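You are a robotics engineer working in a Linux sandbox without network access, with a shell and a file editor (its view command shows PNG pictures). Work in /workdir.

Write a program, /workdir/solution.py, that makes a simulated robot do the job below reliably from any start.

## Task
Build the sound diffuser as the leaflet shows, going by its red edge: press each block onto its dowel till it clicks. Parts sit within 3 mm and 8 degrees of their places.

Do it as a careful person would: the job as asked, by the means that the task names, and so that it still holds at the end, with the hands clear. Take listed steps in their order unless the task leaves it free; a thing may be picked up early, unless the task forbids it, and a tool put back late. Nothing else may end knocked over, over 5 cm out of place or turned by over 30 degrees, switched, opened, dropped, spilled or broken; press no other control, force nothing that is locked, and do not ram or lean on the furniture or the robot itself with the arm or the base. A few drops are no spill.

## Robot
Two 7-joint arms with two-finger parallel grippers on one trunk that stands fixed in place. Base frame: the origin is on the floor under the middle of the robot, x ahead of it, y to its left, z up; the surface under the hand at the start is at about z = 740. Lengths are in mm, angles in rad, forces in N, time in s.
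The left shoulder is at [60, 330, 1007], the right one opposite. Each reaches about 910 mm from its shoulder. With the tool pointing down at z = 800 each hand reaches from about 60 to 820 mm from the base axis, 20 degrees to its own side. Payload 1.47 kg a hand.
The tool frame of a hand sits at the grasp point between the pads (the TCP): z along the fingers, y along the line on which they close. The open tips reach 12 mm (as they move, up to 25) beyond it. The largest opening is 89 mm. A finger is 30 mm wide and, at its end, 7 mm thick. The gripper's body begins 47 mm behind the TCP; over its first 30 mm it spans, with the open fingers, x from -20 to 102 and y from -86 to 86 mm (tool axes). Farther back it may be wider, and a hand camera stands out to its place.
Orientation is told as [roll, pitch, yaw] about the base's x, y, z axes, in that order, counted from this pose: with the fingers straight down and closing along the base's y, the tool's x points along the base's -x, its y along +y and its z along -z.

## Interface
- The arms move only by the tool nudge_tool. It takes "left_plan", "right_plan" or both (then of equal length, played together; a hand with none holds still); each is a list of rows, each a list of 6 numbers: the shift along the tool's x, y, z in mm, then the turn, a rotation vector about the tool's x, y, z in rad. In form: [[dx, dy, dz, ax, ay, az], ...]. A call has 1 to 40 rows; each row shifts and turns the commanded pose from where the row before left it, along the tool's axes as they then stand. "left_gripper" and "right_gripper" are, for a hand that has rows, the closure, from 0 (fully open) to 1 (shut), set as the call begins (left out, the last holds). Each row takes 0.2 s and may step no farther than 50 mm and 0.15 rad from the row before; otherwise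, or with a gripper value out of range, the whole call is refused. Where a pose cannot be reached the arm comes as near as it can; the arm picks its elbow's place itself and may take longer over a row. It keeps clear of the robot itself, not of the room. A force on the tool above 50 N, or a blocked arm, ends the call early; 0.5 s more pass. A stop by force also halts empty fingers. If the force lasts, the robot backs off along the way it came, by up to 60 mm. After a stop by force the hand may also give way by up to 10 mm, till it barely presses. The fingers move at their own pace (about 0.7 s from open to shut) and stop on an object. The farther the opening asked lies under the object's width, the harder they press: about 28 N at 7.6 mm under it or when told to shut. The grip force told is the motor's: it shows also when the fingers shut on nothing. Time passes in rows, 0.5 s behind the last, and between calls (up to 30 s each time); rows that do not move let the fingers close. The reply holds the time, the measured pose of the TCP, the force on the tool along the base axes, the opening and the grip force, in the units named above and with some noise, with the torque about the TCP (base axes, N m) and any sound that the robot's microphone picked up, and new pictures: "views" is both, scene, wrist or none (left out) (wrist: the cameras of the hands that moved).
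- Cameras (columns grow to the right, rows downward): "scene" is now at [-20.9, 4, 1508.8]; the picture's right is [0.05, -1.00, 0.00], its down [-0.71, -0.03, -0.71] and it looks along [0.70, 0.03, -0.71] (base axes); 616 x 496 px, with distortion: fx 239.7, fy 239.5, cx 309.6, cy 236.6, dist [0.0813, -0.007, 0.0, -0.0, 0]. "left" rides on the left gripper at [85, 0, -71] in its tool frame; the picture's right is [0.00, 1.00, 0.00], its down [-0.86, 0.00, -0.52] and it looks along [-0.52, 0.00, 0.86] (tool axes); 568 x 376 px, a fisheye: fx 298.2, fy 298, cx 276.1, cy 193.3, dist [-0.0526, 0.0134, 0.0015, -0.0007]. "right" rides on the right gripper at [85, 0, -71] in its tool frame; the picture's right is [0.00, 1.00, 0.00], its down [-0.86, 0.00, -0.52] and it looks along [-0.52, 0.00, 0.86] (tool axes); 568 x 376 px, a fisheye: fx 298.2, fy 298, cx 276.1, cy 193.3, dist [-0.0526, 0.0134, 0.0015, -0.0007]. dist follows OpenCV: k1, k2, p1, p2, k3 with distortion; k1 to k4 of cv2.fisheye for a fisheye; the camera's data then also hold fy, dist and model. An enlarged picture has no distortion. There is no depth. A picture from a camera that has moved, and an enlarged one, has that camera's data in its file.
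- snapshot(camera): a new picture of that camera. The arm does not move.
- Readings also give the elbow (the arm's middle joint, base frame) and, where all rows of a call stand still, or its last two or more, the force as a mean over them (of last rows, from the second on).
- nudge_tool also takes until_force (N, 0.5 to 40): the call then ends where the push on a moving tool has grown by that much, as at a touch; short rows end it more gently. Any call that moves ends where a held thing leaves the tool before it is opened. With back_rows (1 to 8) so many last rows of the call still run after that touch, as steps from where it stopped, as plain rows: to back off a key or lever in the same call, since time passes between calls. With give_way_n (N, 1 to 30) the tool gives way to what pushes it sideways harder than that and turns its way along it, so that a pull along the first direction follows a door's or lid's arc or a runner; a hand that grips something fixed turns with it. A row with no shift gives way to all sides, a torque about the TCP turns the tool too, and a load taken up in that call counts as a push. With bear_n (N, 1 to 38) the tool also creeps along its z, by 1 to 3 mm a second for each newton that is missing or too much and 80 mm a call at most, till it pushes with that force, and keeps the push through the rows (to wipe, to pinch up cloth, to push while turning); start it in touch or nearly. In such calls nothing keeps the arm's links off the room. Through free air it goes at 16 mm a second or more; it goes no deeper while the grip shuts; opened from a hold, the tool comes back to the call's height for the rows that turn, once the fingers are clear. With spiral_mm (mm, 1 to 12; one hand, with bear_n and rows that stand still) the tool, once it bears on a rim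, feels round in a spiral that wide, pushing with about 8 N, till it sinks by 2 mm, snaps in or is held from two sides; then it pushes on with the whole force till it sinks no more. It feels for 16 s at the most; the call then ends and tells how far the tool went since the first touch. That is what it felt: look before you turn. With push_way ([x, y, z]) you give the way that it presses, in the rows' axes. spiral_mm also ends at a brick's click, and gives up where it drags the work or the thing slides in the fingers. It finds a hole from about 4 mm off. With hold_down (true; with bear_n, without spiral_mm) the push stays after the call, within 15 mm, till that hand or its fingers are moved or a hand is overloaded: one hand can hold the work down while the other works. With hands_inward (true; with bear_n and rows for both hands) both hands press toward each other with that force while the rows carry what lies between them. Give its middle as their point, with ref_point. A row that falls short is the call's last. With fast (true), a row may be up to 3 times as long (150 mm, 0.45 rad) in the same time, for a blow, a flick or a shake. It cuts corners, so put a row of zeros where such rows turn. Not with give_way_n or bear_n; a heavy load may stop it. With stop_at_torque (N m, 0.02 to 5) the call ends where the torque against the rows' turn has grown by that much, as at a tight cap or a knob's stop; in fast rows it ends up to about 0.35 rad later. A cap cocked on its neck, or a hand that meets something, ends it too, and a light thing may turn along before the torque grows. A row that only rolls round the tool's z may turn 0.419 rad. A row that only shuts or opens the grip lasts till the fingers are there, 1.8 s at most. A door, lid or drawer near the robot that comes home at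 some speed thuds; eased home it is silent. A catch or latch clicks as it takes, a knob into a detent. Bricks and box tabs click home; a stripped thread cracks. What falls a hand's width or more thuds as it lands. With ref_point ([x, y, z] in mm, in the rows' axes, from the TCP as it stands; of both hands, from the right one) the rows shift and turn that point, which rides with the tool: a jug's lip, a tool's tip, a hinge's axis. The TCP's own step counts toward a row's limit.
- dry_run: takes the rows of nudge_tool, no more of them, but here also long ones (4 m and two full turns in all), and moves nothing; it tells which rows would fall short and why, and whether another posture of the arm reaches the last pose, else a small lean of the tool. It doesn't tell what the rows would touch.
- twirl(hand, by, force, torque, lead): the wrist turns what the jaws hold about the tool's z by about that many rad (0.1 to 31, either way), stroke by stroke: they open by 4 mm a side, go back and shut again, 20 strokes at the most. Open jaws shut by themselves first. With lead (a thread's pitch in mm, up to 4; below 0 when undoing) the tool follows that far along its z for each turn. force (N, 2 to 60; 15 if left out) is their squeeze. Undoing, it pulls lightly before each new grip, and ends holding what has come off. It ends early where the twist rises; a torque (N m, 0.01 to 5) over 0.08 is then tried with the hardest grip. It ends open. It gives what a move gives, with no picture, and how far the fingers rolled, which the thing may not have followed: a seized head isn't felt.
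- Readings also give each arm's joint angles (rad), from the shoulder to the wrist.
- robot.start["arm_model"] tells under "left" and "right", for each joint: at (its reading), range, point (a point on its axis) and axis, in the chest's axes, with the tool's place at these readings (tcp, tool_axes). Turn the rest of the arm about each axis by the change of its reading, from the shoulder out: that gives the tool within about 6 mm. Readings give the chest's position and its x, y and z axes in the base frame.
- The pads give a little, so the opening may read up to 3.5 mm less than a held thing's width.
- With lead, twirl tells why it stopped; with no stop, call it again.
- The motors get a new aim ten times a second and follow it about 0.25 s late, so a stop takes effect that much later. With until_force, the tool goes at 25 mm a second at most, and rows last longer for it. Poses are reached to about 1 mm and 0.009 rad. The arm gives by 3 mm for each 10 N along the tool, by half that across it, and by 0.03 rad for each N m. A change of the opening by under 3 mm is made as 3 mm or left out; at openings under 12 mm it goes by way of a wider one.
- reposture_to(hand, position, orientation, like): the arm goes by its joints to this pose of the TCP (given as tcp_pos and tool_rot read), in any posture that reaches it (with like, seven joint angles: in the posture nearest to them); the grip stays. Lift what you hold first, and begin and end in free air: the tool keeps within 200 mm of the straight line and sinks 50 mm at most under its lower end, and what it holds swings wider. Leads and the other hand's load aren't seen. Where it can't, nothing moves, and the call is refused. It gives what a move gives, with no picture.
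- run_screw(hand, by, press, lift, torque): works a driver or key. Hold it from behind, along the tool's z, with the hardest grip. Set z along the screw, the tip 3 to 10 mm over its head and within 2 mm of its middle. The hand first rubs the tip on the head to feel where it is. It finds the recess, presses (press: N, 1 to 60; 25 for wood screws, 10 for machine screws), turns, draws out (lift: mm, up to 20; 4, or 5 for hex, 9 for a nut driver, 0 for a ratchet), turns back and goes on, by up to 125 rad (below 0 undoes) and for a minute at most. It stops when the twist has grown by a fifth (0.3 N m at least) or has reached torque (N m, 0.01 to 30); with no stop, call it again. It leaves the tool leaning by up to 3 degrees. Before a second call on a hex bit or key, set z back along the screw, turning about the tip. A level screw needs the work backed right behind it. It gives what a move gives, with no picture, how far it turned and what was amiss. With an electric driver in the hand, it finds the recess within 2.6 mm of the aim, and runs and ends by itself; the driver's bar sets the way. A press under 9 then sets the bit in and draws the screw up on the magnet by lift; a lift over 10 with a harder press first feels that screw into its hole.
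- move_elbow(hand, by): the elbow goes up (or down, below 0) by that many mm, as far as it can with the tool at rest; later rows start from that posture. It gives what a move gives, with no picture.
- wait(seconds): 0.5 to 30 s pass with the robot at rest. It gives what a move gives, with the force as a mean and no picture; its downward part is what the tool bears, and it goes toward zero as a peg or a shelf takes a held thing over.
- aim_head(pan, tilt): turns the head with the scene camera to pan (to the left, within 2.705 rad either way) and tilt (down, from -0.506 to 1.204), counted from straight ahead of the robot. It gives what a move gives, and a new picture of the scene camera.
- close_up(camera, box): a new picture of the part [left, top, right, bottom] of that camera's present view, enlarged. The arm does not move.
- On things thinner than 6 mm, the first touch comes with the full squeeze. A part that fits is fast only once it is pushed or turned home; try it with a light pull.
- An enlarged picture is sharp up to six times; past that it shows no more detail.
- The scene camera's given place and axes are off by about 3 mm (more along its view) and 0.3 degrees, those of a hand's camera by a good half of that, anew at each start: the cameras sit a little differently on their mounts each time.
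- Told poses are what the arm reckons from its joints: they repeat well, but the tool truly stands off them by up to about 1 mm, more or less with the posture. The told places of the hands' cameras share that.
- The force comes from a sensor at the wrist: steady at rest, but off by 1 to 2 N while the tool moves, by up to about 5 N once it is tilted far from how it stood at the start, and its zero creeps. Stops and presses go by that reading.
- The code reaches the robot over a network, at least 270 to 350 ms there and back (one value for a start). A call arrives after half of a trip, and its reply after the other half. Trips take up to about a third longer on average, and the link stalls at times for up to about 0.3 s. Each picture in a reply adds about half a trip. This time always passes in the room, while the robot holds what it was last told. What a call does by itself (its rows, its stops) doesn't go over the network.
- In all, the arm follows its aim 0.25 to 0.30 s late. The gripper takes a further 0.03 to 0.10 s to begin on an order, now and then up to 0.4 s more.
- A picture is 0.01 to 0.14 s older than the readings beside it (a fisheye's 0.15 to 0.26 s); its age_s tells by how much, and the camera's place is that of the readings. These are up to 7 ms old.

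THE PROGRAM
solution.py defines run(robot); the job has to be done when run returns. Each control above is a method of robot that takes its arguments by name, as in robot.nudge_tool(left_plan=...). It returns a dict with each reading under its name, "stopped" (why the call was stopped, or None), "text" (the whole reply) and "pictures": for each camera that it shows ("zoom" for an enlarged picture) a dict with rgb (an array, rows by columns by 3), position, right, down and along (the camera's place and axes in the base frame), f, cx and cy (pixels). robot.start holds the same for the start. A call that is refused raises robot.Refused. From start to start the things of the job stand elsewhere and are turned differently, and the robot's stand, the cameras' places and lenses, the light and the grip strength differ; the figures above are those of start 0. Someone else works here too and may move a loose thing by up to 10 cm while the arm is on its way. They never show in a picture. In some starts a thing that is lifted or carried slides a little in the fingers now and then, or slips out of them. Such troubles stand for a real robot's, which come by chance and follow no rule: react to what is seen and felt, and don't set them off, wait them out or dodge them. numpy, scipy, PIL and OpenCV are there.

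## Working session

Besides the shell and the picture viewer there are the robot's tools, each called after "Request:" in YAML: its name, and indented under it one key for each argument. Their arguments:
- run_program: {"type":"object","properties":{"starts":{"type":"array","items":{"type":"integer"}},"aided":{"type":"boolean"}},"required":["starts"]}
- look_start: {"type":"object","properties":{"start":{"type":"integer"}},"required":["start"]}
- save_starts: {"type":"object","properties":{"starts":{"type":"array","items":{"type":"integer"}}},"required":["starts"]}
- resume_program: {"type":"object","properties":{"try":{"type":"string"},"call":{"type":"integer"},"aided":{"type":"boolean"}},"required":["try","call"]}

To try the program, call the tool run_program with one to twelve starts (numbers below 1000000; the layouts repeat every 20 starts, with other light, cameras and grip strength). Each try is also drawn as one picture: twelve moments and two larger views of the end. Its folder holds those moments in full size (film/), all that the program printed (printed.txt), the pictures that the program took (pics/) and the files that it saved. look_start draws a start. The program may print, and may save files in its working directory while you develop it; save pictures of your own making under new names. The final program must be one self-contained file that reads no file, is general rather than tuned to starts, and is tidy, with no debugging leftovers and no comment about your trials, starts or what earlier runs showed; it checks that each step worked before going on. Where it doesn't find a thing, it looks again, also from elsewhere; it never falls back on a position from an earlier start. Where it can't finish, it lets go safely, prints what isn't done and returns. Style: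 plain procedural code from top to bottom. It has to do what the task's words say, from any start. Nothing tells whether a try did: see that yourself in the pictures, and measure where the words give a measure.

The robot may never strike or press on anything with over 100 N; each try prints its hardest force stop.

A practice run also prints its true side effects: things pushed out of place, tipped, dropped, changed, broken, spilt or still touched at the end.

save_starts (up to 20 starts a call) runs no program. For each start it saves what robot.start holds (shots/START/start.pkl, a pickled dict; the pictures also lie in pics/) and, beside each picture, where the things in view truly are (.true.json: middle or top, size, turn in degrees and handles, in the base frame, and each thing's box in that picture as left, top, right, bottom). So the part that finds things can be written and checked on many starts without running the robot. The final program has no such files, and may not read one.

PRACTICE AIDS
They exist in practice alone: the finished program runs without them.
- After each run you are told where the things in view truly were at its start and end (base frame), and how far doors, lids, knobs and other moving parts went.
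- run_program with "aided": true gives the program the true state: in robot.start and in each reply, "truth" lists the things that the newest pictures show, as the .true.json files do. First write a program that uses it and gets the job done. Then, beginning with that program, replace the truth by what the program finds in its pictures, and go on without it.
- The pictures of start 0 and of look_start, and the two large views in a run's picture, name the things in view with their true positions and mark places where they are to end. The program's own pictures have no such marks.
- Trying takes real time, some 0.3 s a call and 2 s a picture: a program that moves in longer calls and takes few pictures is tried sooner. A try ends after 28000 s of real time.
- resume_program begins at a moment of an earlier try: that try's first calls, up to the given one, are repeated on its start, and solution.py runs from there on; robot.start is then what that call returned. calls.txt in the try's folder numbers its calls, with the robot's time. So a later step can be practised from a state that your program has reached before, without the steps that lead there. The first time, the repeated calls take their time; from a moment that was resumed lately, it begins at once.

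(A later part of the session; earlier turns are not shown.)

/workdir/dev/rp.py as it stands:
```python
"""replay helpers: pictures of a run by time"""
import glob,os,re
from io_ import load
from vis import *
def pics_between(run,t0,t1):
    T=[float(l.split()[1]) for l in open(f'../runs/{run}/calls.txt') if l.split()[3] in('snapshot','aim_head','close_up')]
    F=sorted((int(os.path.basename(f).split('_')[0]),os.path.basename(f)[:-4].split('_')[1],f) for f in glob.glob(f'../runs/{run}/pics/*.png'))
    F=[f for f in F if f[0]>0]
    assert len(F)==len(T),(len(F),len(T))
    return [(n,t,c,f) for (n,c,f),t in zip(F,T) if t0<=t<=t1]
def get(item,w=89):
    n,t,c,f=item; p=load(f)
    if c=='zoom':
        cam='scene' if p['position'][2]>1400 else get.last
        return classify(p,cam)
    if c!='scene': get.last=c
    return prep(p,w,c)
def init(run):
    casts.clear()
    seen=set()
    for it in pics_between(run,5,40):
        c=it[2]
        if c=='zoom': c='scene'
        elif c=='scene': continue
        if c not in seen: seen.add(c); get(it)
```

```bash
cd /workdir/dev; cat parts/d_plan.py parts/e_move.py
```

```text
# ---------------------------------------------------------------- planning

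def forward(hand, q):
    """The tool's poses at these rows of joint angles, and each joint's point and axis."""
    arm = arms[hand]
    R, shift, points, axes = np.tile(EYE, (len(q), 1, 1)), np.zeros((len(q), 3)), [], []
    for point, axis, angle in zip(arm["point"], arm["axis"], (q - arm["at"]).T):
        points.append(R @ point + shift)
        axes.append(R @ axis)
        R = R @ turn(axis, angle)
        shift = points[-1] - R @ point
    return R @ arm["tcp"] + shift, R @ arm["tool"], np.stack(points, 1), np.stack(axes, 1)


def inverse(hand, p, R, seed=None):
    """Joint angles, with the elbow up, for rows of tool poses, and how strained each posture is (inf: out of reach)."""
    arm, count = arms[hand], len(p)
    wrist = p - 247 * R[:, :, 2] - arm["point"][0]
    if seed is None:
        p, R, wrist = (np.concatenate([x, x]) for x in (p, R, wrist))
        q = np.tile([0, 0.3, 0, 1.5, 0, 1.2, 0], (2 * count, 1))
        q[:, 0], q[count:, 5] = -SIDES[hand] * np.arctan2(wrist[:, 1], wrist[:, 0]), -0.7
        rest = forward(hand, q)[1].swapaxes(1, 2) @ R
        q[:, 6] = np.arctan2(rest[:, 1, 0] - rest[:, 0, 1], rest[:, 0, 0] + rest[:, 1, 1])
    else:
        q = np.tile(seed, (count, 1))
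    for _ in range(22):
        place, tool, points, axes = forward(hand, q)
        miss = np.c_[(p - place) / 300, turn_vector(R @ tool.swapaxes(1, 2))]
        J = np.concatenate([np.cross(axes, place[:, None] - points) / 300, axes], 2)
        J[:, 2] = 0
        step = (J @ np.linalg.solve(J.swapaxes(1, 2) @ J + 5e-4 * np.eye(6), miss[..., None]))[..., 0]
        q = q + step * 0.45 / np.maximum(np.abs(step).max(1, keepdims=True), 0.45)
    if seed is None:
        q[:, [4, 6]] = (q[:, [4, 6]] + np.pi) % (2 * np.pi) - np.pi
    slack = np.minimum(q - arm["range"][:, 0], arm["range"][:, 1] - q).min(1)
    fine = (np.abs(miss).max(1) < 0.002) & (slack > 0.1) & (q[:, 3] > 0.62) & (np.abs(q[:, 5]) > 0.3)
    fine &= (np.hypot(wrist[:, 0], wrist[:, 1]) > 230) & (wrist[:, 0] > 130) & (q[:, 0] < 1.12)
    strain = 3 * np.maximum(0.95 - q[:, 3], 0) + 2 * np.maximum(0.4 - slack, 0) + 0.1 * np.abs(q[:, 4:]).sum(1) + 0.5 * (q[:, 5] < 0.5)
    strain = np.where(fine, strain, np.inf).reshape(-1, count)
    return q.reshape(-1, count, 7)[strain.argmin(0), np.arange(count)], strain.min(0)


def reachable(hand, p, R, cost):
    """Those of the tool poses that the arm reaches, the cheapest first, as (cost, number, joint angles)."""
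    wrist = p - 247 * R[:, :, 2] - arms[hand]["point"][0]
    along = (wrist * R[:, :, 2]).sum(1)
    near = np.hypot(along, np.sqrt(np.maximum((wrist ** 2).sum(1) - along ** 2, 0)) - 76) < 650
    numbers = np.flatnonzero(near & (R[:, 2, 2] < -0.15))
    if not len(numbers):
        return []
    q, strain = inverse(hand, p[numbers], R[numbers])
    total = cost[numbers] + strain
    return [(total[i], numbers[i], q[i]) for i in np.argsort(total) if total[i] < np.inf]


def cell_pose(cell):
    """The place of the foot of a cell's dowel, and the panel's turn."""
    p, R = world["panel"]
    return p + R @ [(cell[1] - 2) * PITCH, MIDDLE_ROW + (cell[0] - 1) * PITCH, 0], R


def obstacles(but=None):
    """Boxes round all that stands in the room, and last of them the table, the board and the panel."""
    if not (world["board"] and world["panel"] and world["leaflet"]):
        return [(np.array([650, 0, TABLE]), EYE, np.array([600, 900, 130]))]
    middle, _, half = world["board"]
    boxes = [box_of(b) for b in blocks if b is not but] + [world["leaflet"]]
    boxes.append((middle + [half[0] + 250, 0, 0], EYE, np.array([190, 700, 60])))
    taken = [b["cell"] for b in blocks]
    for cell in itertools.product(range(3), range(5)):
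        if cell not in taken:
            p, R = cell_pose(cell)
            boxes.append((p + UP * DOWEL / 2, R, np.array([3, 3, DOWEL / 2])))
    return boxes + fixtures()


def room(these, those):
    """The least gap between two sets of boxes, told up to 40 mm."""
    a, _, ha = map(np.array, zip(*these))
    b, B, hb = map(np.array, zip(*those))
    outside = np.maximum(np.abs((a[:, None, None] - b[None, :, None]) @ B)[:, :, 0] - hb, 0)
    near = np.linalg.norm(outside, axis=2) - np.linalg.norm(ha, axis=1)[:, None] < 40
    if not near.any():
        return 40.0
    return min(gaps([these[i] for i in np.flatnonzero(near.any(1))], [those[i] for i in np.flatnonzero(near.any(0))]).min(), 40.0)


def hand_room(p, R, opening, others):
    boxes = [(c, Q, half + 3 * (i > 5)) for i, (c, Q, half) in enumerate(hand_boxes(opening))]
    return room(placed(boxes, p, R), others)


def station(hand, p, R, q, opening, box, others, least):
    """Checks a tool pose at which the hand takes or leaves the block in box, and its straight way there from above.

    Returns the room that the hand has, the place where that way begins and the joint angles there; or None."""
    space = hand_room(p, R, opening, others + [box])
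    if space < least:
        return None
    way = unit(UP - R[:, 1] * R[2, 1])
    foot = box[0][2] - np.abs(box[1][2]) @ box[2]
    column = (box[0] + 200 * UP, EYE, np.abs(box[1]) @ box[2] + 220 * UP)
    tops = [c[2] + np.abs(Q[2]) @ half for (c, Q, half), gap in zip(others, gaps([column], others)[0]) if gap < 25]
    rise = max(60, (max(tops, default=0) + 14 - foot) / way[2])
    above, strain = inverse(hand, p + np.outer([rise / 2, rise], way), np.array([R, R]), q)
    if strain.max() == np.inf:
        return None
    space = min(space, *[hand_room(p + h * way, R, opening, others + [box]) for h in np.linspace(0, rise, 6)[1:]])
    return (space, p + rise * way, above[1]) if space >= least else None


def grasps(kind):
    """Tool poses in a block's own frame, each with its cost and by how much its fingers lean off the block's sides."""
    end, found = LENGTHS[kind] / 2 - 10, []
    for side, tilt, lean in itertools.product(range(4), np.radians(range(-180, 180, 10)), np.radians([0, -12, 12])):
        R = turn(UP, side * np.pi / 2) @ DOWN @ turn(EYE[1], tilt) @ turn(EYE[0], lean)
        spots = [end * np.sign(np.cos(tilt))] if abs(np.cos(tilt)) > 0.7 else np.linspace(4 - end, end - 4, 1 + 2 * min(kind, 2))
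        for spot, depth in itertools.product(spots, (10, 5, 1) if lean == 0 else (4, -1)):
            found.append((spot * UP + R[:, 2] * (depth - tip_of(WIDTH)), R, 0.12 * (10 - depth) + 25 * abs(lean), lean))
    return [np.array(x) for x in zip(*found)]


def free_cells(kind):
    taken = [b["cell"] for b in blocks]
    return [cell for cell in np.ndindex(3, 5) if world["figure"][cell] == kind and cell not in taken]


def goals(block, aim, aside=False):
    """Poses that a block may be taken to, with their costs and cells: aim is "dowel", "stand" or "lay".

    The dowels that are hardest to reach are the cheapest, so that they are done while there is room round them.
    Blocks are stood and laid on the table in front of the board: in the middle, or aside if they have to wait.
    A block is best laid with its hole toward the robot, and with room behind it for the hand that will stand it up."""
    kind, found = block["kind"], []
    if aim == "dowel":
        for cell, side in itertools.product(free_cells(kind), range(4)):
            p, R = cell_pose(cell)
            far = min(np.linalg.norm(p - arm["point"][0]) for arm in arms.values())
            found.append((p + UP * LENGTHS[kind] / 2, R @ turn(UP, side * np.pi / 2), max(720 - far, 0) / 60, cell))
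        return found
    front = world["board"][0][0] - BOARD_HALF[0]
    others, leaning = obstacles(block)[:-3] + fixtures()[-1:], turn(EYE[1], 0.35) @ turn(UP, np.pi) @ DOWN
    for x, y in itertools.product((front - 110, front - 170), (0, -110, 110, -220, 220, -330, 330)):
        spot = (np.array([x, y, TABLE + 50]), EYE, np.array([30, 30, 50]))
        if room([spot], others) < 40 or np.hypot(*(block["p"] - spot[0])[:2]) < 40 * (upright(block) or aim == "lay"):
            continue
        cost = (3 - abs(y) / 110 if aside else abs(y) / 200) + (front - x - 110) / 200
        if aim == "lay":
            cost += 3 * (hand_room(np.array([x + LENGTHS[kind] / 2 - 14, y, TABLE + 45]), leaning, 56, others) < 6)
        for yaw, side in itertools.product(np.arange(12) * np.pi / 6, range(4 if aim == "lay" else 1)):
            p, R = resting(kind, [x, y], TABLE, yaw, aim == "lay")
            askew = (aim == "lay") * (1 - (R[0, 2] if block["known"] else abs(R[0, 2])))
            found.append((p, R @ turn(UP, side * np.pi / 2), cost + 2 * askew, None))
    return found


def plan_place(hand, block, grip, targets):
    """The best of the goals for a block that sits in the hand with the pose grip, or None."""
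    if not targets:
        return None
    P, Q, cost, cells = zip(*targets)
    R = np.array(Q) @ grip[1].T
    p = np.array(P) - R @ grip[0]
    cost = np.array(cost) + np.where(np.abs(R[:, 2, 1]) < 0.2, np.arccos(np.clip(-R[:, 2, 2], -1, 1)) ** 2 * (6 if cells[0] else 1), np.inf)
    others = obstacles(block)
    for total, i, q in reachable(hand, p, R, cost)[:80 if arms[hand]["grip"] else 10]:
        box = (P[i], Q[i], half_of(block["kind"]) - [4, 4, 0])
        found = station(hand, p[i], R[i], q, WIDTH + 12, box, others, 1.0 if arms[hand]["grip"] else 3.0)
        if found:
            return dict(cost=total, p=P[i], R=Q[i], cell=cells[i], above=found[1], tool=R[i], q=found[2])
    return None


def plan_move(block, aim, others, aside, least):
    """The best way to take the block from among the others and bring it to one of the aim's goals, or None."""
    targets = goals(block, aim, aside)
    if not targets:
        return None
    gp, gR, cost, lean = grasps(block["kind"])
    p, R = block["p"] + gp @ block["R"].T, block["R"] @ gR
    square = gR @ turn(EYE[0], -lean)
    upright = {"dowel": square[:, 2, 2] < -0.8, "stand": square[:, 2, 2] < -0.15, "lay": np.abs(square[:, 2, 2]) < 0.8}[aim]
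    end_tilt = np.zeros(len(p)) if aim == "lay" else np.arccos(np.clip(-square[:, 2, 2], -1, 1))
    cost = cost + np.arccos(np.clip(-R[:, 2, 2], -1, 1)) ** 2 + end_tilt ** 2 * (6 if aim == "dowel" else 1)
    cost = cost + (np.abs(gp[:, 2] + 14 * gR[:, 2, 2]) / 60 if aim == "lay" else -gp[:, 2] / 100)
    level = (np.abs((block["R"] @ square)[:, 2, 1]) < 0.5) & (R[:, 2, 2] < -0.3)
    for q, Q in misses:
        level &= (np.linalg.norm(p - q, axis=1) > 15) | (np.abs(R[:, :, 1] @ Q[:, 1]) < 0.99) | (R[:, :, 2] @ Q[:, 2] < 0.95)
    numbers = np.flatnonzero(upright & level)
    options = [(c + 0.5 * arms[hand]["parked"], numbers[i], q, hand) for hand in SIDES
               for c, i, q in reachable(hand, p[numbers], R[numbers], cost[numbers])]
    best, placings = None, {}
    for base, i, q, hand in sorted(options, key=lambda option: option[0]):
        if best and base > best["cost"] - 0.3 or len(placings) > 60:
            break
        for opening in np.array([56, 43 + 2 * least]) + 36 * abs(lean[i]):
            found = station(hand, p[i], R[i], q, opening, box_of(block), others, least)
            if found:
                break
        else:
            continue
        grip = (-square[i].T @ (gp[i] + (tip_of(WIDTH) - 6) * (gR[i, :, 2] - square[i, :, 2])), square[i].T)
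        key = (hand, *np.round(grip[0] / 2), *np.round(grip[1][:, 2], 1))
        if key not in placings:
            placings[key] = plan_place(hand, block, grip, targets)
        place = placings[key]
        if place:
            total = base + place["cost"] - end_tilt[i] ** 2 * (6 if aim == "dowel" else 1) + 0.3 * max(7 - found[0], 0)
            if not best or total < best["cost"]:
                best = dict(cost=total, block=block, aim=aim, aside=aside, hand=hand, grasp=(gp[i], gR[i]), grip=grip,
                            opening=opening, least=least, above=found[1], tool=R[i], q=found[2])
                best["info"] = "tilt %.0f lean %.0f end %.0f room %.1f open %.0f" % (np.degrees(np.arccos(-R[i, 2, 2].clip(-1, 1))), np.degrees(lean[i]), np.degrees(end_tilt[i]), found[0], opening), place["cell"], np.round(q, 1).tolist()  # dbg
    return best


def plan_view(hands, target, sights, costs, hidden_by):
    """A hand, tool pose and joint angles that put its camera on one of the sights (offsets from the target), or None."""
    poses = []
    for sight, cost in zip(sights, costs):
        if not screened(target + sight, target + np.vstack([8 * EYE, -8 * EYE]), hidden_by).any():
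            for yaw, off in itertools.product(np.arange(12) * np.pi / 6, (0.1, 0.35, 0.55)):
                R, ray = turn(UP, yaw) @ DOWN, np.array([-np.sin(off), 0, np.cos(off)])
                R = Rotation.align_vectors([-unit(sight)], [R @ ray])[0].as_matrix() @ R
                poses.append((target + sight - R @ CAMERA, R, cost + np.arccos(-R[2, 2].clip(-1, 1)) ** 2 + abs(off - 0.35)))
    if not poses:
        return None
    p, R, cost = map(np.array, zip(*poses))
    options = [(c + 0.5 * arms[hand]["parked"], i, q, hand) for hand in hands for c, i, q in reachable(hand, p, R, cost)]
    others = obstacles()
    for total, i, q, hand in sorted(options, key=lambda option: option[0]):
        if hand_room(p[i], R[i], arms[hand]["opening"], others) > 15:
            return dict(cost=total, hand=hand, above=p[i], tool=R[i], q=q)
    return None


# ---------------------------------------------------------------- moving

def learn_arms(start):
    chest, axes = np.array(start["chest position"]), np.array(start["chest axes"])
    for hand in SIDES:
        model = start["arm_model"][hand]
        arms[hand] = dict(at=np.array(model["at"]), range=np.array(model["range"]), point=chest + model["point"] @ axes,
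                          axis=unit(model["axis"] @ axes), tcp=chest + model["tcp"] @ axes,
                          tool=Rotation.from_matrix((model["tool_axes"] @ axes).T).as_matrix(),
                          aim=measured(hand), opening=start[hand + "_gripper_width"], grip=None, parked=False)


def measured(hand):
    return np.array(now[hand + "_tcp_pos"]), Rotation.from_euler("xyz", now[hand + "_tool_rot"]).as_matrix() @ DOWN


def command(control, **arguments):
    """Calls one of the robot's controls and keeps its readings and the sounds of the dowels."""
    reply = control(**arguments)
    now.update(reply)
    sounds.extend(re.findall("snap|pop", str(reply.get("heard"))))
    extra = [l[:150] for l in reply["text"].split("\n") if not l.startswith(("left", "right", "time", "chest", "head", "scene", "zoom", "taken", "stopped"))]  # dbg
    extra = [l for l in extra if "times; it has" not in l and l != "heard: snap"]  # dbg
    if extra or reply.get("stopped") and "as much as was asked" not in reply["stopped"]: note("     reply:", reply.get("stopped"), extra)  # dbg
    return reply


def glide(robot, hand, poses, step=40.0, **options):
    """Takes the tool straight through these poses. Returns whether a touch ended the move."""
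    (p, R), rows, line = arms[hand]["aim"], [], []
    for q, Q in poses:
        twist = turn_vector(R.T @ Q)
        count = int(max(np.linalg.norm(q - p) / step, np.linalg.norm(twist) / 0.14)) + 1
        for _ in range(count):
            rows.append(np.r_[R.T @ (q - p) / count, twist / count].tolist())
            R = R @ turn(twist / count)
        line += [(spot, Q) for spot in np.linspace(p, q, int(np.linalg.norm(q - p) * 4) + 2)]
        p, R = q, Q
    stopped = command(robot.nudge_tool, **{hand + "_plan": rows}, **options)["stopped"]
    place, tool = measured(hand)
    touched = bool(stopped) and "until_force" in options
    arms[hand]["aim"] = min(line, key=lambda pose: np.linalg.norm(pose[0] - place)) if touched else (p, R)
    if stopped and not touched or np.linalg.norm(arms[hand]["aim"][0] - place) > 5:
        arms[hand]["aim"] = place, tool
        raise Trouble(f"the {hand} hand was stopped: {stopped}")
    check_hold(hand)
    return touched


def rise(robot, hand, by):
    """Takes the tool straight up into free air, where the readings tell again which pose it is commanded to."""
    count = int(by / 25) + 1
    command(robot.nudge_tool, **{hand + "_plan": [[*(measured(hand)[1][2] * by / count), 0, 0, 0]] * count})
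    arms[hand]["aim"] = measured(hand)
    check_hold(hand)


def push(robot, hand, force, depth):
    """Pushes slowly straight down till this force is reached, giving way to the sides, and eases off again."""
    p, R = arms[hand]["aim"]
    rows = [[*(-2 * R[2]), 0, 0, 0]] * (depth // 2)
    if not command(robot.nudge_tool, **{hand + "_plan": rows}, until_force=force, give_way_n=2)["stopped"]:
        lag = measured(hand)[0][2] - p[2] + depth
        note("   PUSH RAN OUT", float(lag))  # dbg
        command(robot.nudge_tool, **{hand + "_plan": [[*(lag / 5 * R[2]), 0, 0, 0]] * 5})
    arms[hand]["aim"] = measured(hand)


def feel_round(robot, hand):
    """Bears lightly on the rim that the held block stands on and circles till it sinks."""
    way = -arms[hand]["aim"][1][2]
    command(robot.nudge_tool, **{hand + "_plan": [[0.0] * 6] * 2}, bear_n=10, spiral_mm=3, push_way=way.tolist())
    arms[hand]["aim"] = measured(hand)


def check_hold(hand):
    if arms[hand]["grip"] and now[hand + "_gripper_width"] < WIDTH - 12:
        raise Trouble("a block slipped out of the fingers")


def set_opening(robot, hand, opening):
    arms[hand]["opening"] = max(opening, WIDTH)
    command(robot.nudge_tool, **{hand + "_plan": [[0.0] * 6], hand + "_gripper": float(np.clip(1 - opening / 88.5, 0, 1))})


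def swing(robot, hand, p, R, q):
    """Goes to a pose by the joints, in legs so short that the robot takes no way of its own choosing."""
    start = np.array(now[hand + "_joint angles"])
    postures = np.linspace(start, q, int(np.abs(q - start).max() / 0.9) + 2)[1:]
    for posture, (place, tool) in zip(postures, [*zip(*forward(hand, postures)[:2])][:-1] + [(p, R)]):
        angles = Rotation.from_matrix(tool @ DOWN).as_euler("xyz")
        try:
            reply = command(robot.reposture_to, hand=hand, position=place.tolist(), orientation=angles.tolist(), like=posture.tolist())
        except robot.Refused:
            note("   refused", np.array(now[hand + "_joint angles"]), posture)  # dbg
            between = np.linspace(now[hand + "_joint angles"], posture, 9)[1:-1]
            glide(robot, hand, [*zip(*forward(hand, between)[:2]), (place, tool)])
            continue
        arms[hand]["aim"] = measured(hand) if reply["stopped"] else (place, tool)
        check_hold(hand)
        if reply["stopped"]:
            raise Trouble(f"the {hand} arm was stopped: {reply['stopped']}")
    if np.abs(q - now[hand + "_joint angles"]).max() > 0.4: note("   posture differs", q, np.array(now[hand + "_joint angles"]))  # dbg


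def along_way(hand, postures):
    """The tool's poses in small steps along the way through these postures."""
    q = np.vstack([np.linspace(a, b, int(np.abs(a - b).max() / 0.04) + 2) for a, b in zip(postures, postures[1:])])
    return forward(hand, q)[:2]


def way_room(hand, p, R, wanted):
    """The least room that the hand and its load have at these poses; it is told only till it falls under the wanted."""
    arm, least = arms[hand], np.inf
    boxes, others = hand_boxes(arm["opening"]), obstacles(arm.get("block"))
    if arm["grip"]:
        boxes.append((*arm["grip"], half_of(arm["block"]["kind"])))
    for i in np.argsort(np.arange(len(p)) % 5, kind="stable"):
        least = min(least, room(placed(boxes, p[i], R[i]), others))
        if least < wanted:
            break
    return least


def raised(hand, q, by):
    """A stop above this posture, where the shoulder has lifted the whole arm by that angle."""
    q = q - by * np.eye(7)[1]
    p, R = forward(hand, q[None])[:2]
    return [(p[0], R[0], q)] if by else []


def drawn_in(hand, q):
    """Stops nearer to the robot than this posture, at the same height."""
    p, R = forward(hand, q[None])[:2]
    places = p - np.outer([140, 280], EYE[0])
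    postures, strain = inverse(hand, places, np.array([R[0], R[0]]), q)
    return [[(place, R[0], posture)] for place, posture, cost in zip(places, postures, strain) if cost < np.inf and place[0] > 400]


def plan_way(hand, goal):
    """The stops on a way to the goal that has room. A block is carried low, above all near the board's far edge."""
    here, grip, ways = np.array(now[hand + "_joint angles"]), arms[hand]["grip"], []
    for first in (0, 0.06, 0.12, 0.25, 0.45):
        for via, last in itertools.product([[]] + (drawn_in(hand, here - first * np.eye(7)[1]) if grip else []), (0, 0.06, 0.12, 0.25, 0.45)):
            stops = raised(hand, here, first) + via + raised(hand, goal["q"], last) + [(goal["above"], goal["tool"], goal["q"])]
            p, R = along_way(hand, [here] + [stop[2] for stop in stops])
            cost = first + last + 0.1 * len(stops)
            if grip:
                x, _, z = (p + R @ grip[0]).T
                cost += np.sum(((z - TABLE) / 200) ** 3 * (1 + 4 * (x > world["board"][0][0]))) / 20
            ways.append((cost, stops, p, R))
    ways.sort(key=lambda way: way[0])
    wanted = min(18, way_room(hand, p[[0, -1]], R[[0, -1]], -np.inf) - 2)
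    for less in (0, 6, 12, 25, np.inf):
        for cost, stops, p, R in ways:
            if way_room(hand, p, R, wanted - less) >= wanted - less:
                note("   travel", hand, goal["above"], "stops", len(stops), "room", float(wanted - less), "peak %.0f" % p[:, 2].max())  # dbg
                return stops


def travel(robot, hand, goal):
    """Parks the other arm and takes this one to the goal."""
    if not goal.get("parked"):
        park(robot, "left" if hand == "right" else "right")
    arms[hand]["parked"] = False
    for stop in plan_way(hand, goal):
        swing(robot, hand, *stop)


def park(robot, hand):
    if not arms[hand]["parked"]:
        p, R = np.array([330, 600 * SIDES[hand], 1050.0]), turn(UP, np.pi + 0.8 * SIDES[hand]) @ DOWN
        travel(robot, hand, dict(above=p, tool=R, q=inverse(hand, p[None], R[None])[0][0], parked=True))
        arms[hand]["parked"] = True
```

```bash
cd /workdir/dev; cat parts/f_look.py
```

```text
# ---------------------------------------------------------------- looking

def tidy(pic):
    return {key: np.array(value) if isinstance(value, (list, tuple)) else value for key, value in pic.items()}


def picture(robot, hand):
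    """A picture of the hand's camera with the fingers blanked out; under "plain" it holds the same with them."""
    pic = classify(tidy(command(robot.snapshot, camera=hand)["pictures"][hand]), hand)
    colours = pic["colours"].copy()
    for p, R, half in placed(hand_boxes(now[hand + "_gripper_width"])[:10], *measured(hand)):
        colours[silhouette(pic, (p, R, half + 1.5))] = UNSEEN
    return dict(pic, colours=colours, plain=pic)


def enlarged(robot, camera, pic, spots):
    """A close-up of the part of a picture that holds these pixel places."""
    size = pic["rgb"].shape[1::-1]
    box = np.r_[np.clip(spots.min(0), 0, np.subtract(size, 24)), np.clip(spots.max(0), 24, size)]
    reply = command(robot.close_up, camera=camera, box=[int(side) for side in box])
    return classify(tidy(reply["pictures"]["zoom"]), camera)


def scene_pictures(robot, pan=0.0, tilt=0.8):
    """The head camera's whole view, and close-ups of the table's left, right and front."""
    whole = tidy(command(robot.aim_head, pan=pan, tilt=tilt)["pictures"]["scene"])
    regions = [((480, 900), (-90, 520)), ((480, 900), (-580, 30)), ((250, 540), (-450, 450))]
    tiles = [enlarged(robot, "scene", whole, project(whole, ground(xs, ys, BOARD).reshape(-1, 3))) for xs, ys in regions]
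    for tile, arm in itertools.product(tiles, arms.values()):
        tile["colours"][silhouette(tile, (arm["point"][0], EYE, np.array([110, 150, 120])))] = UNSEEN
    return classify(whole, "scene"), tiles


def view_from_above(robot, hands, place, height):
    sights = [np.array([back, 0, height]) for back in (-20, -70, -120, 30)]
    view = plan_view(hands, np.r_[place, BOARD], sights, [0, 0.3, 0.6, 0.3], [])
    if view is None:
        return []
    travel(robot, view["hand"], view)
    return [picture(robot, view["hand"])]


def find_things(robot):
    """Finds the board, the panel and the leaflet and reads the leaflet, turning the head if need be."""
    for pan, tilt in ((0.0, 0.8), (0.25, 0.7), (-0.25, 0.7), (0.0, 0.55)):
        whole, tiles = scene_pictures(robot, pan, tilt)
        world["board"] = world["board"] or find_board(tiles)
        world["panel"] = world["panel"] or find_panel(tiles)
        leaflet = world["board"] and find_leaflet(whole)
        if leaflet and world["figure"] is None:
            frame, world["leaflet"] = leaflet[0].reshape(2, 2), leaflet[1]
            world["figure"] = read_figure(enlarged(robot, "scene", whole, frame + [[-8, -4], [8, 8]]))
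        if world["panel"] and world["figure"] is not None:
            return
    if world["panel"] and world["leaflet"]:
        p, R, _ = world["leaflet"]
        for hand, side in itertools.product(SIDES, (0, 120, -120)):
            view = plan_view([hand], p + R @ [-40, -120, -60], [R @ [-260, side, 200]], [0], [])
            if view and world["figure"] is None:
                view_from_above(robot, [hand], world["panel"][0][:2], 330)
                travel(robot, hand, view)
                pic = picture(robot, hand)
                world["figure"] = read_figure(enlarged(robot, hand, pic, project(pic, p + R @ [-40, -120, -60]) + [[-130], [130]]))


def panel_parts():
    """The panel's model with the blocks that sit on it."""
    seated = [(b["cell"], b["kind"]) for b in blocks if b["cell"]]
    return PANEL_PARTS + [(np.array([(column - 2) * PITCH, MIDDLE_ROW + (row - 1) * PITCH, LENGTHS[kind] / 2]), half_of(kind), kind)
                          for (row, column), kind in seated]


def move_panel(p, R):
    world["panel"] = p, R
    for block in blocks:
        if block["cell"]:
            block["p"], block["R"] = cell_pose(block["cell"])[0] + UP * LENGTHS[block["kind"]] / 2, R


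def survey(robot, thorough=False):
    """Looks the table over with all three cameras and finds the panel and the loose blocks anew."""
    middle = world["board"][0][:2]
    places = {hand: [middle + [15, side * 110], middle + [15, side * 290]] for hand, side in SIDES.items()}
    views = []
    for hand, side in SIDES.items():
        extra = [middle + [-270, side * 130], middle + [-200, side * 400], middle + [110, side * 200]] if thorough else []
        for place in places[hand] + extra:
            views += view_from_above(robot, [hand], place, 280 if thorough else 340)
        park(robot, hand)
    tiles = scene_pictures(robot)[1]
    parts = panel_parts()
    for start in (world["panel"], find_panel(tiles, parts), find_panel(views, parts)):
        p, R, share = fit(views, parts, *(start or world["panel"]), [], [10, 10, 0, 0, 0, 0.1], (10, 6, 3, 2))
        if share > 0.4:
            break
    else:
        raise Trouble("the panel is not to be seen")
    shift = p - fit(tiles, parts, p, R, [], [8, 8, 0, 0, 0, 0], (12, 7, 4, 2))[0]
    for tile in tiles:
        tile["position"] = tile["position"] + shift
    world["board"] = find_board(tiles) or world["board"]
    move_panel(p, R)
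    if len(blocks): pickle.dump((dict(world), [b for b in blocks if b["cell"]], [{k: v for k, v in x.items() if k not in ("smooth", "plain")} for x in tiles + views]), open("sv_%04d.pkl" % now["time"], "wb"))  # dbg
    t0 = time.process_time()  # dbg
    blocks[:] = count_blocks(tiles + views, [b for b in blocks if b["cell"]])
    note("survey", p, share, "cpu %.0f" % (time.process_time() - t0), len(blocks), " ".join("%d:%d,%d,%d%s" % (b["kind"], *b["p"], "" if b["flat"] else "*") for b in blocks if not b["cell"]))  # dbg


def refresh(pic, block):
    """Corrects the poses of a block and of its neighbours by a picture from close by.

    The camera's place is least sure along its view, so each block is put back to its height along the line of sight.
    A short block is nearly a cube, so it is tried both standing and lying."""
    for other in sorted(blocks, key=lambda b: b is not block):
        if other["cell"] or np.linalg.norm(other["p"] - block["p"]) > 130:
            continue
        (p, R, half), kind, tilt = box_of(other), other["kind"], 0.06 * (not other["flat"])
        around, starts, fits = [box_of(b) for b in blocks if b is not other], [(p, R)], []
        if other is block and kind == CREAM and other["flat"]:
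            floor, way = p[2] - np.abs(R[2]) @ half, R[:, np.abs(R[2]).argmin()]
            yaws = np.arctan2(way[1], way[0]) + np.array([0, np.pi / 2])
            starts += [resting(kind, p[:2], floor, yaw, upright(block)) for yaw in yaws]
        for start in starts:
            p, R, share = fit([pic], block_parts(kind), *start, around, [6, 6, 2.5, tilt, tilt, 0.15], (9, 5, 3, 2))
            own, bare, _ = cover(footprint([pic], dict(other, p=p, R=R)), kind)
            sight, sunk = p - pic["position"], start[0][2] - p[2]
            if other is block: note("   refresh", p - other["p"], float(share), float(own), float(bare))  # dbg
            if abs(sunk) < 7 and (share > 0.5 and bare < 0.15 or share > 0.75 and own > 0.25):
                fits.append((share + 0.15 * (start is starts[0]), p + sight * sunk / min(sight[2], -60), R))
        if fits:
            _, p, R = max(fits, key=lambda found: found[0])
            other.update(p=p, R=R, known=other["known"] and R[:, 2] @ other["R"][:, 2] > 0.7)
        elif other is block:
            raise Trouble(f"a {NAMES[kind]} block is not where it was")


def check_end(robot, hand, pic, block, end):
    """Learns from one end face where a block's hole is. Returns whether the picture told it."""
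    p, R, half = box_of(block)
    corners = p + np.array(list(itertools.product((-24, 24), (-24, 24), [end * half[2]]))) @ R.T
    others = [box_of(b) for b in blocks if b is not block]
    if hole_mark(pic, block, end, others) is None:
        return False
    rough = hole_mark(pic, block, end, others)  # dbg
    mark = hole_mark(enlarged(robot, hand, pic, project(pic, corners)), block, end, others)
    note("   hole", block["kind"], "up" if abs(R[2, 2]) > .7 else "side", rough, mark)  # dbg
    if mark is None or 0.08 < mark < 0.11:
        return False
    if (mark > 0.1) == (end > 0):
        block["R"] = R @ turn(EYE[0], np.pi)
    block["known"] = True
    return True


def look_for_hole(robot, block):
    """Looks at the ends of a lying block till one of them tells where its hole is."""
    block["looked"], views = True, []
    others = [box_of(b) for b in blocks if b is not block] + fixtures()[-1:]
    for end in (1, -1):
        normal = end * block["R"][:, 2]
        sights = [far * turn(UP, side) @ (np.cos(high) * normal + np.sin(high) * UP)
                  for far, side, high in itertools.product((160, 220), (0, -0.4, 0.4, -0.75, 0.75), (0.6, 0.8, 1.0))]
        sights = [sight for sight in sights if unit(sight) @ normal > 0.48]
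        costs = [np.linalg.norm(sight) / 150 - 3 * unit(sight) @ normal for sight in sights]
        view = plan_view(SIDES, block["p"] + normal * (LENGTHS[block["kind"]] / 2 + 9), sights, costs, others)
        views += [(view, end)] if view else []
    for view, end in sorted(views, key=lambda pair: pair[0]["cost"]):
        travel(robot, view["hand"], view)
        pic = picture(robot, view["hand"])
        refresh(pic, block)
        if check_end(robot, view["hand"], pic, block, end):
            return


def check_grip(robot, hand, hemmed_in=False):
    """Measures how the held block sits in the fingers, where it may have slid. Returns the picture.

    Between its neighbours little of it shows, so there only a very clear slide counts."""
    arm, pic = arms[hand], picture(robot, hand)
    check_hold(hand)
    (p, R), (gp, gR), best = measured(hand), arm["grip"], (None, None, 0.0)
    seated = [box_of(b) for b in blocks if b["cell"]]
    slips = itertools.product((0, -8, 8, -16, 16), (0, 7, -7, 14, 21, -14), (0, -0.2, 0.2))
    for slide, sink, pitch in sorted(slips, key=lambda slip: np.linalg.norm(np.multiply(slip, [1, 1, 50]))):
        start = p + R @ (gp + [slide, 0, sink]), R @ turn(EYE[1], pitch) @ gR
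        q, Q, share = fit([pic["plain"]], block_parts(arm["block"]["kind"]), *start, seated, [4, 2, 4, 0.004, 0.1, 0.004], (5, 3, 1.5, 0.8), R)
        change = np.linalg.norm(q - p - R @ gp) / 250 + np.linalg.norm(turn_vector(Q.T @ R @ gR)) / 3
        best = max(best, (q, Q, share - change), key=lambda found: found[2])
        if best[2] > 0.88:
            break
    pickle.dump((arm["grip"], arm["block"]["kind"], (p, R), seated), open("grip_%04d.pkl" % now["time"], "wb")) if best[2] < 0.8 else None  # dbg
    if best[2] > (0.8 if hemmed_in else 0.4):
        arm["grip"] = R.T @ (best[0] - p), R.T @ best[1]
    elif not hemmed_in:
        raise Trouble("the block is not seen in the fingers")
    note("   grip" if (best[2] > 0.75 or hemmed_in) and np.abs(arm["grip"][0] - gp).max() < 8 else "   grip ODD", arm["grip"][0] - gp, turn_vector(arm["grip"][1] @ gR.T)[1:2], float(best[2]), now[hand + "_gripper_width"])  # dbg
    return pic
```

```bash
cd /workdir/dev; cat parts/g_task.py
```

```text
# ---------------------------------------------------------------- the job

def clicked():
    return sounds[-1:] == ["snap"]


def held_box(hand):
    (p, R), (gp, gR) = measured(hand), arms[hand]["grip"]
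    return p + R @ gp, R @ gR, half_of(arms[hand]["block"]["kind"])


def take(robot, move):
    """Picks a block up as planned. Returns False if a last look shows that the plan no longer fits."""
    hand, block, (gp, gR) = move["hand"], move["block"], move["grasp"]
    travel(robot, hand, move)
    set_opening(robot, hand, move["opening"])
    pic = picture(robot, hand)
    planned = block["p"] + block["R"] @ gp
    refresh(pic, block)
    if upright(block) and not block["known"]:
        check_end(robot, hand, pic, block, 1)
    p, R = block["p"] + block["R"] @ gp, block["R"] @ gR
    if np.linalg.norm(turn_vector(R.T @ move["tool"])) > 0.5 or hand_room(p, R, move["opening"], obstacles()) < move["least"] - 1.5:
        return False
    above = p + move["above"] - planned
    misses.append((p, R))
    if glide(robot, hand, [(above, R), (p, R)], until_force=8) and np.linalg.norm(measured(hand)[0] - p) > 3:
        raise Trouble("the fingers met something on the way to a block")
    set_opening(robot, hand, 0)
    if abs(now[hand + "_gripper_width"] - WIDTH) > 4:
        raise Trouble("the fingers did not close on a block")
    misses.pop()
    arms[hand].update(block=block, grip=move["grip"])
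    glide(robot, hand, [(above, R)], step=20)
    check_grip(robot, hand)
    return True


def let_go(robot, hand, height):
    arms[hand].update(block=None, grip=None)
    set_opening(robot, hand, WIDTH + 14)
    rise(robot, hand, height)


def set_down(robot, hand, place):
    """Sets the held block on the table at the planned place."""
    block, (gp, gR) = arms[hand]["block"], arms[hand]["grip"]
    R = place["R"] @ gR.T
    p = place["p"] - R @ gp
    glide(robot, hand, [(p + 45 * UP, R)])
    if not glide(robot, hand, [(p - 12 * UP, R)], until_force=5) or abs(held_box(hand)[0][2] - place["p"][2]) > 9:
        check_grip(robot, hand)
    rest = held_box(hand)[0]
    note("   set down", rest - place["p"])  # dbg
    if rest[2] > place["p"][2] + 9:
        raise Trouble("a block did not come down on the table")
    block.update(p=np.r_[rest[:2], place["p"][2]], R=place["R"], flat=True, looked=False, urgent=False)
    block["known"] &= not upright(block)
    let_go(robot, hand, 55)


def press_top(robot, hand, top):
    """Presses on a block's top with the shut finger tips till it clicks."""
    R = arms[hand]["aim"][1]
    tips = R @ [-15 * np.clip(12 * R[2, 0], -1, 1), 0, tip_of(0)]
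    set_opening(robot, hand, 0)
    glide(robot, hand, [(top + 8 * UP - tips, R)])
    for force in (26, 36):
        if not clicked():
            push(robot, hand, force, 56)
            note("   top" if clicked() else "   top NO CLICK", force, measured(hand)[0] + tips - top, np.array(now[hand + "_ft_force"]), sounds)  # dbg
    rise(robot, hand, 40)


def soles_height(hand, foot):
    p, R, half = held_box(hand)
    return (p - half[2] * R[:, 2] - foot)[2]


def lower(robot, hand, cell, foot):
    """Squares the held block to the panel and lowers it toward the dowel's foot, shying from each neighbour's rim."""
    (gp, gR), panel, (_, held, half) = arms[hand]["grip"], world["panel"][1], held_box(hand)
    sole = gp - gR[:, 2] * half[2]
    R = max(panel @ turn(UP, np.arange(4) * np.pi / 2), key=lambda Q: np.trace(Q.T @ held)) @ gR.T
    glide(robot, hand, [(foot + soles_height(hand, foot) * UP - R @ sole, R)])
    tops = {b["cell"]: LENGTHS[b["kind"]] for b in blocks if b["cell"]}
    rims = [(tops.get((cell[0] + dy, cell[1] + dx), 0), panel @ [dx, dy, 0]) for dx, dy in ((1, 0), (-1, 0), (0, 1), (0, -1))]
    home, path = foot - measured(hand)[1] @ sole, []
    for level in sorted({top for top, _ in rims if top}, reverse=True):
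        aside = -0.9 * sum(way for top, way in rims if top == level)
        path += [home + aside + (level + h) * UP for h in (4, -3)]
    glide(robot, hand, [(spot, R) for spot in path + [home + (DOWEL + 4) * UP, home + 2 * UP]], until_force=6)
    note("   lowered to", float(soles_height(hand, foot)), [int(t) for t, _ in rims], measured(hand)[0] - home, np.array(now[hand + "_ft_force"]))  # dbg


def engage(robot, hand, cell, pic):
    """Slips the held block onto the dowel of this cell with a light hand. Returns the place of the dowel's foot."""
    for _ in range(3):
        around = [box_of(b) for b in blocks if not b["cell"] and b is not arms[hand]["block"]] + [held_box(hand)]
        p, R, share = fit([pic], panel_parts(), *world["panel"], around, [5, 5, 3, 0.001, 0.001, 0.05], (7, 4, 2, 1.2))
        note("   panel", p - world["panel"][0], turn_vector(R @ world["panel"][1].T)[2:], float(share))  # dbg
        if share < 0.45:
            raise Trouble("the panel is not where it was")
        move_panel(np.r_[p[:2], PANEL_TOP], turn(UP, np.arctan2(R[1, 0], R[0, 0])))
        foot = np.r_[cell_pose(cell)[0][:2], p[2]]
        start = soles_height(hand, foot)
        lower(robot, hand, cell, foot)
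        for _ in range(3):
            if soles_height(hand, foot) < DOWEL + 4:
                push(robot, hand, 10, 24)
                note("   pushed", float(soles_height(hand, foot)), (held_box(hand)[0] - foot)[:2], np.array(now[hand + "_ft_force"]), sounds)  # dbg
            if clicked() or soles_height(hand, foot) < DOWEL / 2:
                break
            feel_round(robot, hand)
            note("   FELT", float(soles_height(hand, foot)), (held_box(hand)[0] - foot)[:2], np.array(now[hand + "_ft_force"]), sounds)  # dbg
        if not clicked():
            check_grip(robot, hand, hemmed_in=True)
        if clicked() or soles_height(hand, foot) < DOWEL / 2:
            return foot
        note("   NOT ON", float(soles_height(hand, foot)))  # dbg
        rise(robot, hand, start - soles_height(hand, foot))
        pic = check_grip(robot, hand)
    raise Trouble("a block did not go onto its dowel")


def seat(robot, hand, cell, pic):
    """Puts the held block onto the dowel of this cell, lets go and presses it till it clicks."""
    block = arms[hand]["block"]
    length = LENGTHS[block["kind"]]
    sounds.clear()
    try:
        foot = engage(robot, hand, cell, pic)
        block.update(p=cell_pose(cell)[0] + UP * length / 2, R=world["panel"][1], known=True)
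        let_go(robot, hand, 32)
        press_top(robot, hand, foot + UP * length)
    finally:
        if clicked():
            block["cell"] = cell
            arms[hand].update(block=None, grip=None)
            move_panel(*world["panel"])


SABOTAGE = 0.0  # dbg
def drop(robot, hand): p, R = arms[hand]["aim"]; note("DROP"); glide(robot, hand, [(p + np.r_[np.random.uniform(-30, 30, 2), 15], R @ turn(EYE[1], np.random.uniform(-.25, .25)))]); set_opening(robot, hand, 50); set_opening(robot, hand, 0)  # dbg
def bring(robot, hand, aims, aside):
    """Takes the held block to a goal of the first of these aims that its grip allows."""
    block = arms[hand]["block"]
    for aim in aims:
        place = plan_place(hand, block, arms[hand]["grip"], goals(block, aim, aside))
        if place:
            travel(robot, hand, place)
            if place["cell"] and np.random.rand() < SABOTAGE and not block.get("flat") is False: drop(robot, hand)  # dbg
            pic = check_grip(robot, hand)
            return seat(robot, hand, place["cell"], pic) if place["cell"] else set_down(robot, hand, place)
    raise Trouble("there is no place for the block as it sits in the fingers")


def best_move(candidates, aside=False, least=2.5):
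    """The cheapest move that brings one of these blocks nearer to its dowel, or else just aside."""
    moves = []
    for block in candidates:
        if upright(block):
            aims = {"stand": 0} if aside else {"dowel": 0, "stand": 6}
        elif aside:
            aims = {"lay": 0}
        else:
            aims = {"stand": 0, "lay": 4} if block["known"] else {"lay": 2}
        for aim, extra in aims.items():
            bonus = extra - 4 * (inside_board(block["p"]) < -50 and not aside)
            if not moves or bonus < min(cost for cost, _ in moves):
                move = plan_move(block, aim, obstacles(block), aside, least)
                moves += [(move["cost"] + bonus, move)] if move else []
    return min(moves, key=lambda pair: pair[0])[1] if moves else None


def walled_in(block):
    """Whether the block will be much harder to get at once the panel is built up to its kind."""
    if gaps([box_of(block)], fixtures()[-1:]) > 130:
        return False
    walls = [(cell_pose(cell)[0] + UP * LENGTHS[kind] / 2, world["panel"][1], half_of(kind))
             for kind in range(block["kind"] + 1) for cell in free_cells(kind)]
    others, costs = [box_of(b) for b in blocks if b["cell"] or b["kind"] > block["kind"]] + fixtures(), []
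    for boxes in (walls + others, others):
        move = plan_move(block, "stand" if upright(block) else "lay", boxes, False, 3.0)
        costs.append(move["cost"] if move else np.inf)
        if costs[0] < 6:
            return False
    return costs[0] > costs[1] + 2


def neighbours(these):
    loose = [b for b in blocks if not b["cell"] and inside_board(b["p"]) > -50 and all(b is not t for t in these)]
    return [b for b in loose if any(gaps([box_of(b)], [box_of(t)]) < 45 for t in these)]


def next_move(kind):
    """The next move toward seating the blocks of this kind.

    Blocks that the work would wall in are fetched first, and an awkward grasp waits till its neighbours are cleared away."""
    loose = [b for b in blocks if not b["cell"]]
    for block in loose:
        if "urgent" not in block:
            block["urgent"] = walled_in(block)
    wanted, urgent = [b for b in loose if b["kind"] == kind], [b for b in loose if b["urgent"]]
    if not wanted:
        raise Trouble(f"a {NAMES[kind]} block is not to be found")
    move = best_move([b for b in wanted if b["urgent"]]) or best_move(urgent, aside=True) or best_move(neighbours(urgent), aside=True)
    move = move or best_move(wanted)
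    if not move or move["cost"] > 6.5 and not move["block"]["urgent"]:
        clearing = best_move(neighbours([move["block"]] if move else wanted), aside=True)
        if clearing and (not move or clearing["cost"] < 4.5):
            move = clearing
    move = move or best_move(wanted, least=0.5) or best_move(neighbours(wanted), aside=True, least=0.5)
    if not move:
        raise Trouble(f"no hand gets at a {NAMES[kind]} block")
    return move


def advance(robot, kind):
    """Does one step toward seating a block of this kind."""
    t0 = time.process_time()  # dbg
    move = next_move(kind)
    block = move["block"]
    note("MOVE", block["kind"], block["p"].round().astype(int), block["R"][:, 2].round(1), "known" * bool(block["known"]), move["aim"], "aside" * move["aside"], move["hand"], float(move["cost"]), *move["info"][:2], "cpu %.1f" % (time.process_time() - t0))  # dbg
    if not (upright(block) or block["known"] or block.get("looked") or move["aside"]):
        look_for_hole(robot, block)
    elif take(robot, move):
        bring(robot, move["hand"], [move["aim"], "stand", "lay"], move["aside"])


def back_off(robot, hand):
    """Leaves whatever the hand was doing: sets down what it still holds and takes it up, open."""
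    arm = arms[hand]
    arm["aim"] = measured(hand)
    if arm["grip"] and now[hand + "_gripper_width"] > WIDTH - 12:
        try:
            rise(robot, hand, 30)
            return bring(robot, hand, ["stand", "lay"], False)
        except Trouble:
            arm["grip"], (p, R) = None, arm["aim"]
            if now[hand + "_gripper_width"] > WIDTH - 12:
                glide(robot, hand, [(p - 250 * UP, R)], until_force=5)
    if arm["parked"]:
        return
    let_go(robot, hand, 50)


def build(robot):
    """Seats the blocks kind by kind, in the leaflet's order; after any trouble it looks the table over again.

    A kind that can't be finished gets a second turn at the end."""
    stale = True
    for kind in list(range(4)) * 2:
        fruitless = 0
        for _ in range(50):
            left = len(free_cells(kind))
            if not left or fruitless > 4:
                break
            try:
                if stale:
                    for hand in SIDES:
                        back_off(robot, hand)
                    survey(robot, thorough=fruitless > 2)
                    if fruitless <= 2 and (len(blocks) < sum(COUNTS) or min(inside_board(b["p"]) for b in blocks) < -40):
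                        survey(robot, thorough=True)
                    stale = False
                advance(robot, kind)
            except (Trouble, robot.Refused) as trouble:
                print("Looking again:", trouble)
                note("TROUBLE", trouble)  # dbg
                stale, fruitless = True, fruitless + 1
            if len(free_cells(kind)) < left:
                fruitless = 0


def run(robot):
    now.update(robot.start)
    learn_arms(robot.start)
    world.update(board=None, panel=None, leaflet=None, figure=None)
    for hand in SIDES:
        park(robot, hand)
    find_things(robot)
    missing = [name for name in ("board", "panel", "figure") if world[name] is None]
    if missing:
        print("Nothing is done: not found:", ", ".join(missing))
        return
    note("figure", world["figure"].tolist(), world["leaflet"][0], casts)  # dbg
    build(robot)
    for hand in SIDES:
        back_off(robot, hand) if arms[hand]["grip"] else None
        park(robot, hand)
    left = [f"{len(free_cells(kind))} {NAMES[kind]}" for kind in range(4) if free_cells(kind)]
    print("Not done: blocks still off their dowels: " + ", ".join(left) if left else "All 15 blocks have clicked onto their dowels.")
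```

```bash
cd /workdir/dev; cat sv.py; cat ed.py; cat build.sh; cat lg.sh; ls /workdir; ls /workdir/tries 2>/dev/null | tail -15
```

```text
"""load a saved survey:  from sv import *; pics,F=survey_at('014_start13',t)"""
from rp import *
import pickle,time,sys
np.set_printoptions(precision=1,suppress=True,linewidth=200)
st=pickle.load(open('/workdir/shots/0/start.pkl','rb')); now.update(st); learn_arms(st)
def times(run): return sorted(int(f[-8:-4]) for f in glob.glob(f'../runs/{run}/sv_*.pkl'))
def survey_at(run,t,count=True):
    t=min(times(run),key=lambda x:abs(x-t)); w,seated,pics=pickle.load(open(f'../runs/{run}/sv_{t:04d}.pkl','rb')); world.update(w)
    init(run); import vis
    for i,p in enumerate(pics):
        old=p['colours']; classify(p,'scene' if i<3 else 'left' if i<3+(len(pics)-3)//2 else 'right'); p['colours'][old==UNSEEN]=UNSEEN
        for arm in arms.values() if i<3 else []: p['colours'][silhouette(p,(arm['point'][0],EYE,np.array([110,150,120])))]=UNSEEN
    blocks[:]=seated or [None]; blocks[:]=count_blocks(pics,seated) if count else seated
    return pics
def brief(): return " ".join("%d:%d,%d,%d%s(%.1f)"%(b["kind"],*b["p"],"" if b["flat"] else "*",b['share']) for b in blocks if not b["cell"])
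def crops(pics,c,size=60,n=8,out=150):
    ims=[]
    for p in pics:
        u,v=np.rint(project(p,c)).astype(int); h,w=p['colours'].shape; r=int(size*p['f']/np.linalg.norm(p['position']-c))
        if 0<=u<w and 0<=v<h and p['colours'][v,u]!=UNSEEN:
            im=draw(p,[box_of(b) for b in blocks if not b['cell']],2); im=np.pad(im,((2*r,2*r),(2*r,2*r),(0,0)))[2*v:2*v+4*r,2*u:2*u+4*r]
            cl=np.pad(PAL[p['colours']],((r,r),(r,r),(0,0)))[v:v+2*r,u:u+2*r]
            ims.append((r,np.vstack([cv2.resize(im,(out,out),interpolation=cv2.INTER_AREA),cv2.resize(cl,(out,out))])))
    ims=[i for r,i in sorted(ims,key=lambda x:-x[0])[:n]]
    return ims+[np.zeros((2*out,out,3),np.uint8)]*(n-len(ims))
import glob
def rep(old,new,count=1):
    hits=[f for f in sorted(glob.glob('/workdir/dev/parts/*.py')) if old in open(f).read()]
    assert len(hits)==1,(len(hits),old[:70])
    s=open(hits[0]).read(); assert count==0 or s.count(old)==count,(s.count(old),old[:70])
    open(hits[0],'w').write(s.replace(old,new))
def func(name,new):
    """replace whole top-level function"""
    import re
    for f in sorted(glob.glob('/workdir/dev/parts/*.py')):
        s=open(f).read(); m=re.search(r'^def %s\(.*?(?=^def |^# -----|\Z)'%name,s,re.S|re.M)
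        if m:
            tail='\n\n\n' if new.strip() else ''
            t=s[:m.start()]+new.strip('\n')+tail+s[m.end():]
            if f.endswith('g_task.py'): t=t.rstrip('\n')+'\n'
            open(f,'w').write(t); return
    raise KeyError(name)
#!/bin/bash
# usage: build.sh [final]
cd /workdir/dev
cat parts/*.py > sol.py
if [ "$1" = final ]; then grep -v '# dbg$' sol.py > ../solution.py; else cp sol.py ../solution.py; fi
python -m py_compile ../solution.py
#!/bin/bash
# summary of a run: lg.sh 012
for d in /workdir/runs/$1_start*; do echo "== $(basename $d) end $(tail -1 $d/log.txt | cut -d' ' -f1) moves $(grep -c MOVE $d/log.txt) | $(tail -1 $d/printed.txt | cut -c1-80)"; grep -E "TROUBLE|FELT|NO CLICK|NOT ON|RAN OUT|ODD|reply:|refused" $d/log.txt | cut -c1-${W:-130} | head -${N:-8}; done
__pycache__
dev
pics
runs
shots
solution.py
start0
```

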